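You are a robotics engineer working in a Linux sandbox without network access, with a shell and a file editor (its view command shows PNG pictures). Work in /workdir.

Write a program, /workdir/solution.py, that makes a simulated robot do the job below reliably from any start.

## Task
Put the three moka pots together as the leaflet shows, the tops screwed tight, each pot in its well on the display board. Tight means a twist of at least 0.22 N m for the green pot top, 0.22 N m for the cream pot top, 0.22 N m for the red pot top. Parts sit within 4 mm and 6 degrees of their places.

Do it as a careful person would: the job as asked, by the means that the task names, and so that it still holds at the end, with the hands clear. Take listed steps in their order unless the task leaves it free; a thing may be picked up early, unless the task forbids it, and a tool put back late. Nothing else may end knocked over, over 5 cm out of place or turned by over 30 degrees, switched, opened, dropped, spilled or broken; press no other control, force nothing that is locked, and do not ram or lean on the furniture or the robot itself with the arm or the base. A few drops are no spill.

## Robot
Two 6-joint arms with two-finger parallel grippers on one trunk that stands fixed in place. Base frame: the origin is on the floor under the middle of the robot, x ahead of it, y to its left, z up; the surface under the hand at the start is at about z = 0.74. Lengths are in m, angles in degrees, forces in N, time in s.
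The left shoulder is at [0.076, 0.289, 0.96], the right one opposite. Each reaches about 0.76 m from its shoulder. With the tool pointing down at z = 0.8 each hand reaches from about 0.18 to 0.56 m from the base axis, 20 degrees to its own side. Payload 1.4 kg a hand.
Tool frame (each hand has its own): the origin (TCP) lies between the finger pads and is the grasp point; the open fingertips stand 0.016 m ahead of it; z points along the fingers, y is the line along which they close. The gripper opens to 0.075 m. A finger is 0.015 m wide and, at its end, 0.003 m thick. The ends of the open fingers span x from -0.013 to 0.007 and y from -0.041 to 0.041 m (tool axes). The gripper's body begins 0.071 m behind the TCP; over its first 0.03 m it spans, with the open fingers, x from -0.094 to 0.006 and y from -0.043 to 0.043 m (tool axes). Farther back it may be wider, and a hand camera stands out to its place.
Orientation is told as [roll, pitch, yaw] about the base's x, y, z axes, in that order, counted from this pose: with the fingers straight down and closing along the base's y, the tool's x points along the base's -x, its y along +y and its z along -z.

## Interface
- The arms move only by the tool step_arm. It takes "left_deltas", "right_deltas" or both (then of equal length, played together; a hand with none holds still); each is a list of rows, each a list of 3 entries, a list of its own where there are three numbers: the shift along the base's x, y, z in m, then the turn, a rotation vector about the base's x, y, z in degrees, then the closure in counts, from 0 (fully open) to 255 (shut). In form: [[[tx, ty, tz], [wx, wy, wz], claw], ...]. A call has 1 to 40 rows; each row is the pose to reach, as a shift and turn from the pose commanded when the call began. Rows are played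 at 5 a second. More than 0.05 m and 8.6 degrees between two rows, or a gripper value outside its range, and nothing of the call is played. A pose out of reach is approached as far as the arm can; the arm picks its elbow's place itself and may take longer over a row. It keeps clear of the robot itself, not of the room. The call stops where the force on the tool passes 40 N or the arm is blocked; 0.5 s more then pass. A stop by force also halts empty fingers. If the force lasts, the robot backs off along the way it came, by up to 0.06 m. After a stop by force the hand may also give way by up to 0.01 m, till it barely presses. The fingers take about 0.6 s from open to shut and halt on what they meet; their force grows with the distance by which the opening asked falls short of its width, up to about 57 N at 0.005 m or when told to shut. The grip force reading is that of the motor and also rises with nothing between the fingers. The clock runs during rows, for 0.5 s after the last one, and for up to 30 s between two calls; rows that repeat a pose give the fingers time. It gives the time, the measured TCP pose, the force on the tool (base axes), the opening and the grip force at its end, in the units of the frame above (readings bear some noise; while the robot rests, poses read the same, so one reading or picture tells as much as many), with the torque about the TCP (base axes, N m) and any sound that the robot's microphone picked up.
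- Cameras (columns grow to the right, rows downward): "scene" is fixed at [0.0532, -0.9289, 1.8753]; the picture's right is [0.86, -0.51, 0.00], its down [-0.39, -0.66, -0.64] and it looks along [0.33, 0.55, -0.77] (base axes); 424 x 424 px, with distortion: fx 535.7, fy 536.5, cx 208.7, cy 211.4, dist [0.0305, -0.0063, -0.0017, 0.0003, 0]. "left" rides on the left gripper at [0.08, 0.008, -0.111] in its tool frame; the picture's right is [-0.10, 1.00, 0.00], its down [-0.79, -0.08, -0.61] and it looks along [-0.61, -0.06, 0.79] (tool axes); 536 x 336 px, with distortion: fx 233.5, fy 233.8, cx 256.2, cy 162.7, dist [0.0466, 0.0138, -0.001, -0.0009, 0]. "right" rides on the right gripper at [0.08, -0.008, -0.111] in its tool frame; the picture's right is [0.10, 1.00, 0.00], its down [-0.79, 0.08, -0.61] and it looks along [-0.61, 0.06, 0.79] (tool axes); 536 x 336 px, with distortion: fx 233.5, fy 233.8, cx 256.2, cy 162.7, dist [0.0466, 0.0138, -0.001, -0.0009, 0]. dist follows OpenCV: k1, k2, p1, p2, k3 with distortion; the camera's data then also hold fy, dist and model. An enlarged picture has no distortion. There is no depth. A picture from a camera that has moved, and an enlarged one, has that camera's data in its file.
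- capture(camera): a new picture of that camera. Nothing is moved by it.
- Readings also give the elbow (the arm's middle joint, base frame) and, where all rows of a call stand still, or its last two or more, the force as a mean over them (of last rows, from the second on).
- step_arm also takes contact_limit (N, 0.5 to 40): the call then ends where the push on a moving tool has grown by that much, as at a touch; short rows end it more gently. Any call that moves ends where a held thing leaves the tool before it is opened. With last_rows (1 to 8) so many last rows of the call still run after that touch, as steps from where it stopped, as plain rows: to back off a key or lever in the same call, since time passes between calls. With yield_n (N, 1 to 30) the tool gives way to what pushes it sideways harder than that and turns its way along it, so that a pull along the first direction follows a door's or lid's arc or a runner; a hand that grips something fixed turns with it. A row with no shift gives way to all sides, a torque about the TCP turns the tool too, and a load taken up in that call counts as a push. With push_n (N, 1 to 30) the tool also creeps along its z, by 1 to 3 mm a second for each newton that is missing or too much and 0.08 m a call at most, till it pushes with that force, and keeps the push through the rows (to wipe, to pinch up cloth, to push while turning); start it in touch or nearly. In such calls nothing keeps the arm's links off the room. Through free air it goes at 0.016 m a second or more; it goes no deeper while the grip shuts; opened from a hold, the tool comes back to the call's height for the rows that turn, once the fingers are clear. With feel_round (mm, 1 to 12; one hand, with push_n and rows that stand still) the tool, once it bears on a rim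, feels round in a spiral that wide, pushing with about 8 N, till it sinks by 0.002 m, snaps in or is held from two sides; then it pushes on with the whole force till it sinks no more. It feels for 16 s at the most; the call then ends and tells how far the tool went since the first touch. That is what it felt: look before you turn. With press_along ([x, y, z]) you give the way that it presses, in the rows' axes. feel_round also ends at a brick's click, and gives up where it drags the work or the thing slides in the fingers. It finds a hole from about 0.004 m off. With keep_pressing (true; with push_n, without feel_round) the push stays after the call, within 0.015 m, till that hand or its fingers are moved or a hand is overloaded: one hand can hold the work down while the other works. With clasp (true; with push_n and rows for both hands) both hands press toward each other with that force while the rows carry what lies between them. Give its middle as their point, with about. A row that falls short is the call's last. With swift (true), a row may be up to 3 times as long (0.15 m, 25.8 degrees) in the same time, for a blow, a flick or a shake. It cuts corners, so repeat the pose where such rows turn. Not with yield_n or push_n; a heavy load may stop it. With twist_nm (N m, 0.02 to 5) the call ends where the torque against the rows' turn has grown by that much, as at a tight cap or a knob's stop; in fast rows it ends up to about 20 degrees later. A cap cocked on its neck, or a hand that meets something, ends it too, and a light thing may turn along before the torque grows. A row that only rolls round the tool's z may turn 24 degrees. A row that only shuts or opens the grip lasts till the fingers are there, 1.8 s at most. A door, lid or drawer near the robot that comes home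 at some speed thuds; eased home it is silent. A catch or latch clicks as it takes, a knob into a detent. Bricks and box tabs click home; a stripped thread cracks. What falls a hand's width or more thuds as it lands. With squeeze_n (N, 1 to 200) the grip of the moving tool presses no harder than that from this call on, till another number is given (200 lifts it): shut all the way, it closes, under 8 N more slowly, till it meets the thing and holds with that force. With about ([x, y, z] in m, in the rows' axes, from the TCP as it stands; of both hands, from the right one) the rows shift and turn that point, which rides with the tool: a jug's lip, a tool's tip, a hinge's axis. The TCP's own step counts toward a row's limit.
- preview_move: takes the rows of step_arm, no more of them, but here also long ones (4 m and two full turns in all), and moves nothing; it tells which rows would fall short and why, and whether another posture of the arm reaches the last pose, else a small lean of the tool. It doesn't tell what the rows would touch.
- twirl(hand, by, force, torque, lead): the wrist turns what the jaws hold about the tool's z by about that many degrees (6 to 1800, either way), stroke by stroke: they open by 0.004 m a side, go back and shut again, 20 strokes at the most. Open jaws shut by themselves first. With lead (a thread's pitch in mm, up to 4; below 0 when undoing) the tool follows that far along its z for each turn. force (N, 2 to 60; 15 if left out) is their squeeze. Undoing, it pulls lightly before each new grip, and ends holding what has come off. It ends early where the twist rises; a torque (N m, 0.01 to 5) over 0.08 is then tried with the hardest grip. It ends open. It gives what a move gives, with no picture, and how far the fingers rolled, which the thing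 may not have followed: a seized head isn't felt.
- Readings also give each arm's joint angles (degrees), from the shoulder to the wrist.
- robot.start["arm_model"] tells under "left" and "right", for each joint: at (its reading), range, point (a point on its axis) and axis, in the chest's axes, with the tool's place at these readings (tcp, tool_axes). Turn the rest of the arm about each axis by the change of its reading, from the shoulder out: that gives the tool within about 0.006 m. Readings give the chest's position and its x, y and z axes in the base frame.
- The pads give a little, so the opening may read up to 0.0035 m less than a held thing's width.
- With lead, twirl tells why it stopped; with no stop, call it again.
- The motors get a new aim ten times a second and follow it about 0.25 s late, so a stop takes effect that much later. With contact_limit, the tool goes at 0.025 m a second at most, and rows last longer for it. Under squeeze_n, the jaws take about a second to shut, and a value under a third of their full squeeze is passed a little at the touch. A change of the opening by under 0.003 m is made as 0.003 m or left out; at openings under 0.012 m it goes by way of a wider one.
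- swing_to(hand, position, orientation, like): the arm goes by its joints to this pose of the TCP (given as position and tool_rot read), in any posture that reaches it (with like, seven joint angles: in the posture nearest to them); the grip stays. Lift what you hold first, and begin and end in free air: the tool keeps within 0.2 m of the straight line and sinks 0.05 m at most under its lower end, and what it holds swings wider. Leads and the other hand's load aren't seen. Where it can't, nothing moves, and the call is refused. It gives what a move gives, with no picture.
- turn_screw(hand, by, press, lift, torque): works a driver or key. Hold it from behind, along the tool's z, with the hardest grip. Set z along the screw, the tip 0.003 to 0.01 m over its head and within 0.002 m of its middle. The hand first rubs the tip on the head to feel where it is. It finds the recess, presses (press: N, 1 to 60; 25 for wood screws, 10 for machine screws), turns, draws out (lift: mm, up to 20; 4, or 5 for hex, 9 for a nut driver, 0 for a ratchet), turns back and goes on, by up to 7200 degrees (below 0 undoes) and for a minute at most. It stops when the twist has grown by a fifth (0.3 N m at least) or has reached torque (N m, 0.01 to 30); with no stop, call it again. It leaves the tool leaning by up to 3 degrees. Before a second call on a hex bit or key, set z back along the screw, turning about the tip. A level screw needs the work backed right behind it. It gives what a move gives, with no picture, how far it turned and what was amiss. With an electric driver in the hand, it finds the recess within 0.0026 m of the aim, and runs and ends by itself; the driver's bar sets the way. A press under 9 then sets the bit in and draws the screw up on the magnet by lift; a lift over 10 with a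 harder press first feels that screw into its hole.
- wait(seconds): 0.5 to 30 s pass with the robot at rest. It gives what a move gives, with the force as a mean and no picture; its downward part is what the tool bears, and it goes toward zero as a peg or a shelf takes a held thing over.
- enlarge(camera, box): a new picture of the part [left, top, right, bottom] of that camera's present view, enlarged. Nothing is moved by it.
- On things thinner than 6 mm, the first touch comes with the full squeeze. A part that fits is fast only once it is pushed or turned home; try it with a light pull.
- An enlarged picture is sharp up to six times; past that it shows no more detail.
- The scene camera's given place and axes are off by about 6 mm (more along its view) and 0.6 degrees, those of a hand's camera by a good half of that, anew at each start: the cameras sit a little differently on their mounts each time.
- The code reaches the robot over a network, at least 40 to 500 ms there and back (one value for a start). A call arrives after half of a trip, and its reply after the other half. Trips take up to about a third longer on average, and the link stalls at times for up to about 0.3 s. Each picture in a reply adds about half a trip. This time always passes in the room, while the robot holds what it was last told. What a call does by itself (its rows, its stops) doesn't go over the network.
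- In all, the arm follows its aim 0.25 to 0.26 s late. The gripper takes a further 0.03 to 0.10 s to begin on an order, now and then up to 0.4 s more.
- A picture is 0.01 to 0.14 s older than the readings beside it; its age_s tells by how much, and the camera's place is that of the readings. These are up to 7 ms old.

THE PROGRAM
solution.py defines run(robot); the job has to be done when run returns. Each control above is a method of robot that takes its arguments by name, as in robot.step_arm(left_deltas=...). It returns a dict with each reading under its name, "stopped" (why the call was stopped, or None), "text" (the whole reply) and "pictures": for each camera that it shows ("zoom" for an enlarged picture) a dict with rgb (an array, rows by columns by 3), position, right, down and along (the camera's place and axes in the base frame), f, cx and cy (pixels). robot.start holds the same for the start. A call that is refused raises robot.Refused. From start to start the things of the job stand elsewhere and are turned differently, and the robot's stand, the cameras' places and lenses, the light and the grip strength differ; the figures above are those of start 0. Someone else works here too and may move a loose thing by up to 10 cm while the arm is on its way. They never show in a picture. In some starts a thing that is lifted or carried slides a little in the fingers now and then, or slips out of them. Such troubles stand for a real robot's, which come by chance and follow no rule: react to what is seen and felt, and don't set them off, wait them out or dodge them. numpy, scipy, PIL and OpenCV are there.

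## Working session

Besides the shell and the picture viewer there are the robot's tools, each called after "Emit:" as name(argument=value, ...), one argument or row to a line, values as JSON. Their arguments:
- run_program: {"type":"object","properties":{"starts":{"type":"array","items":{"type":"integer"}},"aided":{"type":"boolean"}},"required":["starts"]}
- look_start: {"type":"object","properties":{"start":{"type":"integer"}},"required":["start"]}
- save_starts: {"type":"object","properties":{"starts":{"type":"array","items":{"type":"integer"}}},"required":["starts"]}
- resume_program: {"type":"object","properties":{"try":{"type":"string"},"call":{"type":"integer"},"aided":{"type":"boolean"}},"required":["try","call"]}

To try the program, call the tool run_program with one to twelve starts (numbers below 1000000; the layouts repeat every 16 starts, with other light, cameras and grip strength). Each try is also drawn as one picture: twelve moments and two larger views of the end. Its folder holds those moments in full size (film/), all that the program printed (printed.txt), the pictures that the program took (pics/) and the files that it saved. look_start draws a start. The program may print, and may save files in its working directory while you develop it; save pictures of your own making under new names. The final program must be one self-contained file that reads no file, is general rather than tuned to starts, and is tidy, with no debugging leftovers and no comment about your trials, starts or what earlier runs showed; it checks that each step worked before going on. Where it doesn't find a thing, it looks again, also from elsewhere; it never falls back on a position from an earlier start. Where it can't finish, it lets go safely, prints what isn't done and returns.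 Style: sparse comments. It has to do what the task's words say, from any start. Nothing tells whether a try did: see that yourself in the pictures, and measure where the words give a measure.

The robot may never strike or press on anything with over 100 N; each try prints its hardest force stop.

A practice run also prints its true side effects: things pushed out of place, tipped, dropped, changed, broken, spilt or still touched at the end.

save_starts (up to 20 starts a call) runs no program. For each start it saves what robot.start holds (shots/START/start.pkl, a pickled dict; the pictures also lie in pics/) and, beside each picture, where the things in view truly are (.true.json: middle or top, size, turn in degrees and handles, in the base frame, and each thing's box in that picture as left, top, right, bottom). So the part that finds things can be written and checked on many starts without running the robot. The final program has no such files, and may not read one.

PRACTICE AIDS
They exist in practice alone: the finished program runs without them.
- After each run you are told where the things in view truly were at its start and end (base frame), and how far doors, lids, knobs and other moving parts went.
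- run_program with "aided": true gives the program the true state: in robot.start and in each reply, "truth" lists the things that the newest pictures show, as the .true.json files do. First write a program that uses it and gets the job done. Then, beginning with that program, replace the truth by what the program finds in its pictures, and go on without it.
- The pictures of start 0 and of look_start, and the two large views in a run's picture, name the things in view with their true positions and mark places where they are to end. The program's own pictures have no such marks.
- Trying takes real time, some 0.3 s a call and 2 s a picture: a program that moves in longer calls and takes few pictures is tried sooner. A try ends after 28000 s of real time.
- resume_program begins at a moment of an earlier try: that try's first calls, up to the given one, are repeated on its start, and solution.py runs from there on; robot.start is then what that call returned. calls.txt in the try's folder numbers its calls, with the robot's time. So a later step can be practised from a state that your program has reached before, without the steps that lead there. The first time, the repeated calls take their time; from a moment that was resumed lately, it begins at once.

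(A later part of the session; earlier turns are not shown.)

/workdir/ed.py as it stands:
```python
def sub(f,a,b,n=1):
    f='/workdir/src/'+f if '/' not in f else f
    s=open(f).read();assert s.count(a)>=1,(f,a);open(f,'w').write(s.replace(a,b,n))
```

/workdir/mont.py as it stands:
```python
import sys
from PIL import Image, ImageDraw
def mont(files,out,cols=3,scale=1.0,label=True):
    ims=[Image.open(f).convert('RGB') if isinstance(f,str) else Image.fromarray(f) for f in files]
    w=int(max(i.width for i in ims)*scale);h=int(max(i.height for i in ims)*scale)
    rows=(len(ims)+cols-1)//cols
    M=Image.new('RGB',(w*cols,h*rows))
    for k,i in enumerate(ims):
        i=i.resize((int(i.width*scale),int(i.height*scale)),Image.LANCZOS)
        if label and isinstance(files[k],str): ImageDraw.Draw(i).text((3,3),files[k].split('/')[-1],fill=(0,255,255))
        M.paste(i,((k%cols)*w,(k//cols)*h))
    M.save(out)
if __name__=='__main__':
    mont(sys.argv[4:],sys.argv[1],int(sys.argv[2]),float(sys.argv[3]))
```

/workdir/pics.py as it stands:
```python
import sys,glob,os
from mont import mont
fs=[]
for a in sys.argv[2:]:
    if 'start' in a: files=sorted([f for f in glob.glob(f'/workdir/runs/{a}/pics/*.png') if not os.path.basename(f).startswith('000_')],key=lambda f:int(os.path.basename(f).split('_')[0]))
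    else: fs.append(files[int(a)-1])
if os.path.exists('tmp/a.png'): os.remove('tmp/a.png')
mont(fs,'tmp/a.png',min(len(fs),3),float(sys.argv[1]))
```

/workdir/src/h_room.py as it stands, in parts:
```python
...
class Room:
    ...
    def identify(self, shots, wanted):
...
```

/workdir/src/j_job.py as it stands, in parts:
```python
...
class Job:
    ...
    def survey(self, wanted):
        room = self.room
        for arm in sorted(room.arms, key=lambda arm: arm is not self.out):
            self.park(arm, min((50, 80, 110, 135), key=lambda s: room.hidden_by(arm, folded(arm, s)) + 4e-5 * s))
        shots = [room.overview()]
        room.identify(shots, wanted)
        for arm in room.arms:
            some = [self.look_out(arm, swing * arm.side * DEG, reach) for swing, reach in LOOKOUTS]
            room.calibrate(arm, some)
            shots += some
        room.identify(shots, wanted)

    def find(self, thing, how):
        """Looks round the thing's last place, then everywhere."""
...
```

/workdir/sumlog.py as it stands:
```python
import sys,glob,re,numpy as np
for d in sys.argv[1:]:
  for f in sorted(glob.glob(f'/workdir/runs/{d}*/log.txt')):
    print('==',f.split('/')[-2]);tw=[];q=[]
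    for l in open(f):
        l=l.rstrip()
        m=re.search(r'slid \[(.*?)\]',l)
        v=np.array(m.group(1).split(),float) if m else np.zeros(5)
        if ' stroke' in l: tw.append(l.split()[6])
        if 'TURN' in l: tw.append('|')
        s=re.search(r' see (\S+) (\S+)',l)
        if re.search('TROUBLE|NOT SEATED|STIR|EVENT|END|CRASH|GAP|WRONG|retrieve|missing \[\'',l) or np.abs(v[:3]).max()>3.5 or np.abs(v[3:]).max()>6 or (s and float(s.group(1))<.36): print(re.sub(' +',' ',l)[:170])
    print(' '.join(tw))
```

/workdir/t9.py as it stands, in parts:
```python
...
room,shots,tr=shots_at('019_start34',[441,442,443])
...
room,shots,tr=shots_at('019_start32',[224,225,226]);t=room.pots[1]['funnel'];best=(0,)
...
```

```bash
cd /workdir && cat > tmp/e.py <<'E'
from ed import sub
sub('j_job.py','''            shots += some
        room.identify(shots, wanted)
''','''            shots += some
        room.identify(shots, wanted)
        room.identify(shots, [thing for thing in wanted if thing not in room.known])
''')
E
PYTHONPATH=. python tmp/e.py; python t13.py 023_start48; cat t9.py; grep -n "TROUBLE\|FIND\|retrieve\|identify" runs/021_start33/log.txt | cut -c1-200; grep -n -A12 "TROUBLE" runs/023_start53/log.txt | cut -c1-200 | head -40
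```

```text
023_start48 98s spread [5.6  5.37 1.71]
023_start48 green lid 0.46/0.29 | red top 0.47/0.11
from rep import *
room,shots,tr=shots_at('019_start34',[441,442,443])
t=room.pots[0]['top'];room.lose(t);print(judge(shots,t.shape,t.pose,room.known))
room,shots,tr=shots_at('019_start32',[224,225,226]);t=room.pots[1]['funnel'];best=(0,)
for lean in t.shape.leans:
    t0=time.time();G=lying_guesses(shots,t.shape,lean,np.array([.485,.139]));print(lean/DEG,time.time()-t0)
    for T in [T for T in G if room.vacant(t.shape,T)][:10]:
        s=judge(shots,t.shape,T,room.known);print(apply(T,(0,0,.026))*1e3,'%.0f %.2f'%(yaw_of(T)/DEG,s))
        if s>best[0]: best=s,T
for f in ANY_FOOT:
    for T in [T for T in round_guesses(shots,t.shape,TABLE+f) if room.vacant(t.shape,T)][:2]: print(T[:3,3]*1e3,'%.2f'%judge(shots,t.shape,T,room.known))
room.known.append(t.put(best[1],spread(4,4,2,6,6,6)));print(room.learn(shots)[t],apply(t.pose,(0,0,.026))*1e3,t.pose[:3,2])
mont([overlay(room,s,2)[:400,250:800] for s in shots],'tmp/b.png',3,1)
room,shots,tr=shots_at('019_start34',[441,442,443]);t=room.pots[0]['top']
P=t.shape.patches[0][0];c,seen=shots[0].colours(apply(t.pose,P));seen&=~t.shape.hides(P,apply(inv(t.pose),shots[0].pose[:3,3]));print(c[seen][::6].astype(int).tolist())
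1:#14 p12 t9 identify 1 missing ['medium plate'] WRONG ['small funnel', 'green top', 'green lid', 'cream top', 'red top'] median err [18.1 14.8 -0. ]
12:#35 p22 t57 identify 11 missing [] [] median err [ 11.1  11.9   0. ]
100:#165 p56 t296 TROUBLE in look the medium funnel is not where it was
102:#167 p56 t300 FIND medium funnel
107:#176 p60 t315 retrieve True medium funnel [340.8 -54.4 764.8] tilt 1.0 | err [ 11.8   3.6   2.8] tilt 20 yaw -105
118:#187 p63 t360 TROUBLE in mount a pose is out of the right arm's reach
123:#189 p64 t363 TROUBLE in mount a pose is out of the right arm's reach
37:#70 p30 t134 TROUBLE in play stopped in row 4 (left hand): the held thing left the tool; the commanded pose is now the measured one
38-#70 p30 t134 RECOVER
39-#72 p30 t137 FIND medium boiler
40-#74 p31 t138   credible 11 doubt []
41-#76 p32 t140   credible 9 doubt []
42-#78 p33 t142   credible 7 doubt []
43-#80 p34 t144   credible 7 doubt []
44-#80 p34 t144 retrieve True medium boiler [ 364.7  123.3  738.8] tilt 0.3 yaw -0 | err [  0.7 -13.7  -1.2] tilt 0 yaw -95
45-#80 p34 t144 PICK medium boiler left tilt 15 yaw -30 cost 17
46-#82 p35 t169   see 0.71 1.00 medium boiler [ 364.6  123.4  739. ] tilt 0.4 yaw -0 | err [  0.6 -13.6  -1. ] tilt 0 yaw -95 
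47-#85 p36 t172   see 0.92 1.00 medium boiler [ 364.9  123.1  739.4] tilt 0.1 yaw 0 | err [  0.9 -13.9  -0.6] tilt 0 yaw -95 
48-#86 p36 t174   creep miss [ 0.2  0.   0.1] l lag [ 0.4  0.7  1.1] 0.2 F [-3.8  1.6  1.4] Tz 0.04 gap 74.7
49-#87 p36 t176   creep miss [-0.5 -0.3  0.5] l lag [-0.1  0.4  1.6] 0.1 F [-2.3  0.1  2.4] Tz 0.02 gap 74.7
--
228:#423 p106 t736 TROUBLE in look the cream top is not where it was
229-#423 p106 t736 RECOVER
230-#425 p106 t740 FIND cream top
231-#427 p107 t742   credible 1 doubt []
232-#429 p108 t743   credible 3 doubt []
233-#431 p109 t745   credible 3 doubt []
234-#433 p110 t747   credible 2 doubt []
235-#433 p110 t747 retrieve True cream top [ 467.  -459.7  738.9] tilt 0.4 yaw 62 | err [ -3.8 -15.   -1.1] tilt 0 yaw 62
236-#433 p110 t747 PICK cream top right tilt 0 yaw -21 cost 5
237-#435 p111 t754   see 0.60 0.97 cream top [ 466.1 -459.6  739.8] tilt 0.3 yaw 62 | err [ -4.8 -14.9  -0.2] tilt 0 yaw 62 
238-#438 p112 t757   see 0.73 0.87 cream top [ 465.3 -459.6  740.7] tilt 0.3 yaw 62 | err [ -5.5 -14.9   0.7] tilt 0 yaw 62 
239-#439 p112 t759   creep miss [ 0.6  0.5  0.7] r lag [ 1.4  0.7  3.7] -0.4 F [ 0.2 -0.4  2.2] Tz -0.04 gap 28.9
240-#440 p112 t761   creep miss [-0.2  0.4 -0.2] r lag [ 1.2  1.1  3.5] -0.4 F [ 1.2 -1.   1.3] Tz 0.03 gap 28.9
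```

```bash
cd /workdir && python sumlog.py 022 023 | cut -c1-200 | grep -v "EVENT {'sound\|EVENT {'heard" | head -120
```

```text
== 022_start40
#588 p135 t1076 END cpu 133
| 0.08 0.00 0.02 0.30 0.37 0.47 | 0.08 0.04 0.04 0.30 0.45 | 0.08 0.07 0.07 0.35 0.35
== 022_start41
#617 p135 t1218 END cpu 134
| 0.05 0.08 0.12 0.35 0.48 0.43 | 0.06 0.09 0.08 0.28 0.34 0.37 | 0.07 -0.01 0.05 0.26 0.37 0.35 0.49
== 022_start42
#16 p14 t9 identify 1 missing ['cream lid'] [] median err [-11.5 -2.4 -0. ]
#151 p53 t276 STIR l lag [ 0.8 1.3 5. ] 0.0 F [ 0.8 -1.7 7.4] Tz 0.02 gap 51.2
#157 p54 t290 STIR l lag [ 1.1 1.1 4.1] -0.0 F [-1.2 4. 5.5] Tz 0.04 gap 51.2
#163 p55 t304 STIR l lag [ 1. 0.2 4.4] 0.1 F [ 1.8 -4. 7.4] Tz 0.02 gap 51.2
#597 p138 t1088 END cpu 140
| 0.08 0.06 0.07 0.34 0.42 | 0.10 0.07 0.06 0.28 0.42 | 0.07 0.08 0.08 0.21 0.37 0.43
== 022_start43
#14 p12 t9 identify 1 missing ['medium boiler', 'cream lid'] WRONG ['green lid'] median err [ 9.6 10.1 0. ]
#126 p46 t204 NOT SEATED large funnel [ 1.1 1.4 3.1] 6.5 base large boiler [ 362. -171.8 752.1] tilt 0.2 yaw -36 | err [ 8. 6.2 0.1] tilt 0 yaw -138
#129 p47 t208 NOT SEATED large funnel [ 0.7 1.4 3.4] 6.1 base large boiler [ 362. -171.8 752.1] tilt 0.2 yaw -36 | err [ 8. 6.2 0.1] tilt 0 yaw -138
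#138 p49 t221 EVENT {'stopped': 'stopped in row 3 (right hand): the held thing left the tool; the commanded pose is now the measured one', 'stopped in row 3 (right hand)'
#138 p49 t221 TROUBLE in play stopped in row 3 (right hand): the held thing left the tool; the commanded pose is now the measured one
#148 p53 t231 retrieve True large funnel [ 362.5 -173.6 761.6] tilt 0.7 | err [ 8.5 6.4 0.6] tilt 0 yaw -105
#645 p145 t1117 END cpu 175
| 0.04 0.04 -0.02 0.19 0.42 0.34 | 0.06 0.07 0.01 0.26 0.32 | 0.08 0.05 0.09 0.26 0.32 0.38 | 0.25
== 022_start44
#17 p15 t7 identify 1 missing ['small boiler'] [] median err [-3.8 -1. 0. ]
#170 p60 t267 STIR l lag [-0.9 -0.6 6.3] -0.0 F [ 0.2 -1. 21.3] Tz 0.02 gap 43.7
#176 p61 t281 STIR l lag [ 0.5 -0.3 5.3] -0.1 F [ 0.2 -0.1 19.9] Tz -0.01 gap 43.7
#182 p62 t294 STIR l lag [-0.8 0.4 5.5] -0.2 F [ 1.4 -0.8 22.3] Tz 0.00 gap 43.7
#207 p69 t328 NOT SEATED large plate [-0.8 -3.2 0.6] 0.4 base large funnel [252.9 -90.2 761.5] tilt 0.4 | err [-6.1 1.8 0.5] tilt 0 yaw -143
#261 p84 t401 TROUBLE in look the red top is not where it was
#271 p88 t411 retrieve True red top [ 576.1 -351.8 738.8] tilt 0.2 yaw -59 | err [-3.3 0.8 -1.2] tilt 0 yaw -59
#664 p150 t1149 END cpu 139
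| 0.05 0.09 0.09 0.25 0.48 0.46 | 0.10 0.08 0.04 0.25 0.41 0.37 0.43 | 0.06 0.08 0.02 0.24 0.36 0.27 0.47
== 022_start45
#18 p16 t8 identify 1 missing ['green lid'] [] median err [-0.6 -5.2 -0. ]
#128 p49 t220 STIR r lag [ 0.1 -2. 4.1] -0.3 F [-0.7 0.3 14.3] Tz 0.04 gap 57.8
#134 p50 t234 STIR r lag [ 0.1 -2.1 4.2] -0.3 F [ 1.4 0.9 17.7] Tz 0.05 gap 57.8
#140 p51 t248 STIR r lag [-0.3 -2.3 3.4] -0.3 F [-1. 1.2 14.2] Tz 0.01 gap 57.8
#164 p57 t285 STIR r lag [ 0.8 0.7 2.7] 0.1 F [-2.1 -1.9 12.2] Tz -0.04 gap 50.9
#170 p58 t299 STIR r lag [ 2. 1.1 3.9] -0.1 F [-8. -4.2 15.4] Tz -0.10 gap 50.9
#176 p59 t313 STIR r lag [ 1.3 1.5 2.4] -0.0 F [-4.2 -3.3 4.7] Tz -0.04 gap 50.9
#247 p78 t402 NOT SEATED medium plate [-2.1 -2.5 0.8] 0.2 base medium funnel [ 308.5 -127.7 760.8] tilt 0.4 | err [-0.5 -2.7 -0.2] tilt 0 yaw 97
#250 p79 t406 NOT SEATED medium plate [-1.5 -2.9 1. ] 0.2 base medium funnel [ 308.5 -127.7 760.8] tilt 0.4 | err [-0.5 -2.7 -0.2] tilt 0 yaw 97
#261 p82 t419 see 0.35 0.92 medium funnel [ 308.3 -127.7 760.9] tilt 0.3 | err [-6.7 2.3 -1.1] tilt 22 yaw 90
#636 p151 t1079 END cpu 142
| 0.05 0.12 0.13 0.31 0.49 | 0.04 0.07 0.12 0.33 0.41 | 0.08 0.08 0.09 0.37 0.39 | 0.25
== 023_start46
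#153 p55 t276 see 0.31 0.91 medium funnel [ 347.2 36.3 763.1] tilt 7.2 | err [12.2 -4.7 1.1] tilt 19 yaw -174
#153 p55 t276 NOT SEATED medium funnel [-1.8 -0.6 2. ] 7.5 base medium boiler [ 343.8 39.9 751.5] tilt 0.4 yaw -66 | err [ 4.8 1.9 -0.5] tilt 0 yaw -83
#156 p56 t280 see 0.31 0.91 medium funnel [ 346.2 34.8 765.2] tilt 8.4 | err [11.2 -6.2 3.2] tilt 19 yaw -174
#156 p56 t280 NOT SEATED medium funnel [-1.6 -2.8 4. ] 8.6 base medium boiler [ 343.7 39.9 751.4] tilt 0.4 yaw -66 | err [ 4.7 1.9 -0.6] tilt 0 yaw -83
#156 p56 t280 EVENT press home
#223 p73 t401 see 0.35 0.91 medium funnel [ 344.4 39.8 761. ] tilt 0.3 | err [ 9.4 -1.2 -1. ] tilt 20 yaw -174
#685 p150 t1347 END cpu 148 ['green top [-1.7 -0.1 0. ] tilt 0 yaw -4']
| 0.08 0.03 0.01 0.32 0.49 | 0.05 0.02 0.09 0.27 0.36 0.44 | 0.36 0.40 | 0.42 0.39 | 0.07 0.07 0.04 0.25 0.25 0.35 0.36
== 023_start48
#16 p14 t6 identify 1 missing ['large funnel', 'red lid'] WRONG ['small boiler', 'medium boiler', 'cream lid', 'large boiler'] median err [ 2.8 14.9 0. ]
#43 p26 t95 see 0.28 0.92 large boiler [ 702.5 101.1 740. ] tilt 0.0 yaw -0 | err [ 5.5 16.1 -0. ] tilt 0 yaw 73
#59 p29 t124 STIR l lag [-1. 2. -3.1] -0.0 F [-1.1 0. -0.6] Tz 0.04 gap 60.1
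#211 p69 t375 see 0.86 0.78 medium plate [ 409.5 -230.2 906.4] tilt 0.8 | err [ 5.5 10.8 0.4] tilt 0 yaw -67 slid [ 3.6 -0.5 1.1 0.2 -0.9]
#216 p71 t381 see 0.97 0.82 medium plate [ 362.2 -137.9 828. ] tilt 0.4 | err [ 5.2 10.1 -0. ] tilt 1 yaw -67 slid [ 3.6 -0.6 1.2 0.2 -1. ]
#713 p153 t1359 END cpu 145 ['cream top [ 1.2 -0.7 0. ] tilt 0 yaw -4']
| 0.06 0.06 0.05 0.33 0.39 | 0.41 0.47 | 0.31 0.43 | 0.01 0.04 0.03 0.25 0.35 0.36 | 0.35 0.32 | 0.05 0.04 0.03 0.21 0.42 0.30 0.35 | 0.37
== 023_start49
#45 p28 t97 TROUBLE in look the large boiler is not where it was
#55 p32 t108 retrieve True large boiler [ 715.4 176.3 739.6] tilt 1.2 yaw -0 | err [-7.6 -0.7 -0.4] tilt 0 yaw 91
#224 p76 t389 GAP 50.2 -> 50.9
#682 p154 t1259 END cpu 165 ['red top [ 0.7 -1. 0. ] tilt 0 yaw -4']
| 0.07 0.08 0.08 0.32 0.43 0.53 | 0.47 0.37 | 0.33 0.47 | 0.06 0.07 0.06 0.31 0.43 | 0.08 0.06 0.05 0.27 0.36 0.30 0.27
== 023_start50
#22 p20 t7 identify 1 missing ['green top'] [] median err [13.5 -3.4 0. ]
#650 p150 t1162 END cpu 140 ['cream top [ 1.1 -0.7 0. ] tilt 0 yaw -7', 'red top [-2. -1.6 0. ] tilt 0 yaw -4']
| 0.05 0.04 0.04 0.19 0.38 0.33 | 0.07 0.07 0.05 0.28 0.42 | 0.35 0.31 | 0.41 0.43 | 0.09 0.05 0.09 0.28 0.43
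== 023_start52
#16 p14 t8 identify 1 missing ['red lid'] WRONG ['green lid', 'cream lid'] median err [ 0.2 6.9 0. ]
#700 p150 t1141 END cpu 155 ['red top [ 0.7 0. 0. ] tilt 0 yaw -4']
| -0.02 0.08 0.05 0.25 0.39 0.50 | 0.41 0.47 | 0.08 0.10 0.03 0.31 0.39 0.45 | 0.29 0.33 | 0.07 0.06 0.08 0.22 0.38 0.35 | 0.33 0.36
== 023_start53
#14 p12 t8 identify 1 missing ['large boiler'] [] median err [ -8.2 -18.6 0. ]
#70 p30 t134 EVENT {'stopped': 'stopped in row 4 (left hand): the held thing left the tool; the commanded pose is now the measured one', 'stopped in row 4 (left hand)': '
#70 p30 t134 TROUBLE in play stopped in row 4 (left hand): the held thing left the tool; the commanded pose is now the measured one
#80 p34 t144 retrieve True medium boiler [ 364.7 123.3 738.8] tilt 0.3 yaw -0 | err [ 0.7 -13.7 -1.2] tilt 0 yaw -95
#423 p106 t736 TROUBLE in look the cream top is not where it was
#433 p110 t747 retrieve True cream top [ 467. -459.7 738.9] tilt 0.4 yaw 62 | err [ -3.8 -15. -1.1] tilt 0 yaw 62
#753 p163 t1356 END cpu 186 ['green top [-1.4 0.1 0. ] tilt 0 yaw -4', 'red top [ 0.7 0.1 0. ] tilt 0 yaw -5']
| 0.04 0.04 0.06 0.25 0.44 0.55 | 0.37 0.45 | 0.41 0.43 | 0.07 0.08 0.09 0.32 0.48 | 0.33 0.34 | 0.36 0.40 | 0.03 -0.01 0.07 0.19 0.32 0.34
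== 023_start54
#68 p33 t144 TROUBLE in look the medium boiler is not where it was
#78 p37 t158 retrieve True medium boiler [ 272.7 172.7 737.5] tilt 0.3 yaw -0 | err [-11.3 -1.3 -2.5] tilt 0 yaw -34
#816 p170 t1637 END cpu 173 ['green top [-1. 1. 0.] tilt 0 yaw -5', 'red top [ 0.8 -1. 0. ] tilt 0 yaw -4']
| 0.02 0.03 -0.02 0.26 0.37 0.41 0.48 | 0.39 0.47 | 0.37 0.45 | 0.08 -0.02 0.06 0.30 0.43 | 0.40 0.42 | 0.36 0.34 | 0.02 0.07 0.09 0.27 0.35 0.33 0.35 | 0.33 0.29 | 0.30 0.29
== 023_start56
#16 p14 t8 identify 1 missing ['cream top'] WRONG ['green lid', 'red top'] median err [-10.7 14.6 -0. ]
#784 p160 t1304 END cpu 147 ['green top [ 0.3 -0.1 0. ] tilt 0 yaw -4', 'red top [-1.4 -0.4 0. ] tilt 0 yaw -5']
| 0.06 -0.02 -0.04 0.23 0.38 0.38 | 0.26 0.34 | 0.33 0.35 | 0.07 0.06 0.04 0.19 0.33 0.36 0.40 | 0.44 0.40 | 0.08 0.04 0.06 0.22 0.35 0.31 0.43 | 0.29 0.30 | 0.41 0.34
== 023_start57
#690 p147 t1219 END cpu 140 ['cream top [-0.9 0.2 0. ] tilt 0 yaw -4', 'red top [-0.3 0.9 0. ] tilt 0 yaw -7']
| 0.01 -0.01 0.11 0.35 0.43 0.42 | 0.01 0.01 0.02 0.26 0.37 0.46 0.41 | 0.36 0.30 | 0.36 0.40 | -0.00 0.09 0.04 0.25 0.30 0.34 0.32/workdir/sumlog.py:12: SyntaxWarning: invalid escape sequence '\['
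  if re.search('TROUBLE|NOT SEATED|STIR|EVENT|END|CRASH|GAP|WRONG|retrieve|missing \[\'',l) or np.abs(v[:3]).max()>3.5 or np.abs(v[3:]).max()>6 or (s and float(s.group(1))<.36): print(re.sub(' +',' ',l)[:170])
```

```bash
cd /workdir && sed -n '/PICK medium funnel/,/PICK small funnel/p;/PICK medium plate/,/PICK small plate/p' runs/023_start46/log.txt | sed 's/  */ /g' | cut -c1-190; python pics.py 1 023_start46 54 55 58 73 75 76
```

```text
#130 p49 t240 PICK medium funnel left tilt 20 yaw -18 cost 21
#134 p50 t247 see 0.72 1.00 medium funnel [ 567.6 131. 740.7] tilt 0.1 | err [ 3.6 1. 0.7] tilt 0 yaw -149 
#137 p51 t251 see 0.76 1.00 medium funnel [ 567.9 131. 740.5] tilt 0.1 | err [ 3.9 1. 0.5] tilt 0 yaw -149 
#138 p51 t253 creep miss [-0.1 -0.8 0.1] l lag [ 0.6 -1.1 2.6] -0.1 F [ 0.8 0.1 1.6] Tz 0.01 gap 71.8
#139 p51 t254 creep miss [ 0.1 -0. -0.6] l lag [ 0.7 -1.1 2. ] -0.1 F [ 1.1 -0.8 2.1] Tz -0.04 gap 71.8
#140 p51 t257 hold -1.0 l lag [ 1.3 -0.8 -0.3] -0.0 F [ 8.5 -2.4 -0.6] Tz -0.03 gap 51.0
#141 p51 t258 put None yaw -43
#143 p52 t261 see 0.66 0.85 medium funnel [ 395.4 130.5 899.6] tilt 0.9 | err [ 4.4 -0.5 -1.4] tilt 1 yaw -174 slid [ 1.1 0.4 -1. 0.2 -0.9]
#143 p52 t261 see 0.60 0.93 medium boiler [ 343.2 39.7 751.8] tilt 0.2 yaw -66 | err [ 3.2 2.7 -0.2] tilt 0 yaw -82 
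#145 p53 t263 see 0.71 0.85 medium funnel [ 330.4 48.8 873.4] tilt 0.3 | err [ 5.4 -0.2 -1.6] tilt 1 yaw -175 slid [ 1.4 0.4 -1.4 0.4 -1.3]
#148 p54 t267 see 0.73 0.87 medium funnel [ 341.4 40.1 826.7] tilt 0.3 | err [ 4.4 1.1 -0.3] tilt 1 yaw -175 slid [ 0.8 0.4 -0.3 0.5 -1. ]
#149 p54 t270 creep miss [ 0.4 -0.3 0.6] l lag [-0.3 -0.5 1.2] -0.1 F [-1.7 -0.6 1.9] Tz 0.05 gap 51.0
#150 p54 t273 creep miss [ 2.5 -3.6 2.4] l lag [ 2.3 -4.1 3.8] -0.1 F [-1.2 0.9 6.2] Tz -0.03 gap 51.0
#153 p55 t276 see 0.31 0.91 medium funnel [ 347.2 36.3 763.1] tilt 7.2 | err [12.2 -4.7 1.1] tilt 19 yaw -174 
#153 p55 t276 NOT SEATED medium funnel [-1.8 -0.6 2. ] 7.5 base medium boiler [ 343.8 39.9 751.5] tilt 0.4 yaw -66 | err [ 4.8 1.9 -0.5] tilt 0 yaw -83
#156 p56 t280 see 0.31 0.91 medium funnel [ 346.2 34.8 765.2] tilt 8.4 | err [11.2 -6.2 3.2] tilt 19 yaw -174 
#156 p56 t280 NOT SEATED medium funnel [-1.6 -2.8 4. ] 8.6 base medium boiler [ 343.7 39.9 751.4] tilt 0.4 yaw -66 | err [ 4.7 1.9 -0.6] tilt 0 yaw -83
#156 p56 t280 EVENT press home
#158 p57 t283 see 0.37 0.98 medium funnel [ 346.4 35.7 765. ] tilt 8.4 | err [11.4 -5.3 3. ] tilt 19 yaw -174 
#161 p57 t290 creep miss [ 0.6 0.2 2.5] l lag [ 1. 0.8 4.1] 0.2 F [ 4.2 -2.5 9.4] Tz 0.02 gap 3.8
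#164 p58 t293 see 0.41 0.96 medium funnel [ 343.7 39.3 760.9] tilt 0.8 | err [ 8.7 -1.7 -1.1] tilt 20 yaw -174 
#164 p58 t293 seated medium funnel [-0.5 -0. 0.3] 1.0 base medium boiler [ 343.3 39.6 751.4] tilt 0.4 yaw -66 | err [ 4.3 1.6 -0.6] tilt 0 yaw -83
#164 p58 t293 PICK small funnel right tilt 25 yaw -9 cost 28
#211 p70 t374 PICK medium plate left tilt 0 yaw -124 cost 10
#214 p71 t386 see 0.84 1.00 medium plate [ 465.4 31.4 758.1] tilt 0.0 | err [ 4.4 1.4 0.1] tilt 0 yaw -90 
#217 p72 t390 see 0.89 1.00 medium plate [ 465.4 31.4 758. ] tilt 0.0 | err [ 4.4 1.4 0. ] tilt 0 yaw -90 
#218 p72 t392 creep miss [ 0.3 0.1 0.6] l lag [ 0.6 -1.1 2.2] 0.3 F [-0.5 -0.9 1.5] Tz -0.01 gap 71.8
#219 p72 t393 creep miss [-0.7 0.9 -0.4] l lag [-0.1 -0.2 1.8] 0.3 F [-7.3 3.9 1.3] Tz 0.06 gap 71.8
#220 p72 t396 hold -1.8 l lag [ 0.1 -0.3 0.5] 0.1 F [-2.1 0.6 0.7] Tz 0.00 gap 51.0
#221 p72 t397 put None yaw -42
#223 p73 t401 see 0.52 0.81 medium plate [ 413.7 109.8 901.7] tilt 1.9 | err [ 4.7 -0.2 -1.3] tilt 0 yaw -9 slid [ 1.4 -1.2 -1.3 0.7 1.7]
#223 p73 t401 see 0.35 0.91 medium funnel [ 344.4 39.8 761. ] tilt 0.3 | err [ 9.4 -1.2 -1. ] tilt 20 yaw -174 
#225 p74 t403 see 0.52 0.82 medium plate [ 346.5 42.2 873.5] tilt 1.3 | err [ 6.5 -0.8 -3.5] tilt 1 yaw -9 slid [ 2. -1.1 -2.6 -0. -0. ]
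#228 p75 t407 see 0.69 0.85 medium plate [ 345.4 41.1 828.8] tilt 1.7 | err [ 5.4 0.1 -3.2] tilt 0 yaw -9 slid [ 1.4 -1. -2. 0.8 -1.6]
#229 p75 t410 creep miss [-0.1 -0.3 -1.2] l lag [ 0.7 -0.1 1.3] -0.1 F [-5.3 5.2 0.5] Tz 0.03 gap 51.0
#230 p75 t411 creep miss [ 0. 0.1 0.9] l lag [ 0.7 -0.1 2.1] 0.0 F [-1.3 0.5 2.9] Tz 0.01 gap 51.0
#233 p76 t414 see 0.67 0.98 medium plate [ 344.2 39.1 809.7] tilt 0.5 | err [ 4.2 2.1 -0.3] tilt 0 yaw -7 
#233 p76 t414 seated medium plate [ 1.9 -1. -0.5] 0.3 base medium funnel [ 343.1 41. 760.9] tilt 0.3 | err [ 3.1 2. -0.1] tilt 0 yaw -176
#233 p76 t414 PICK small plate left tilt 0 yaw -25 cost 2
```

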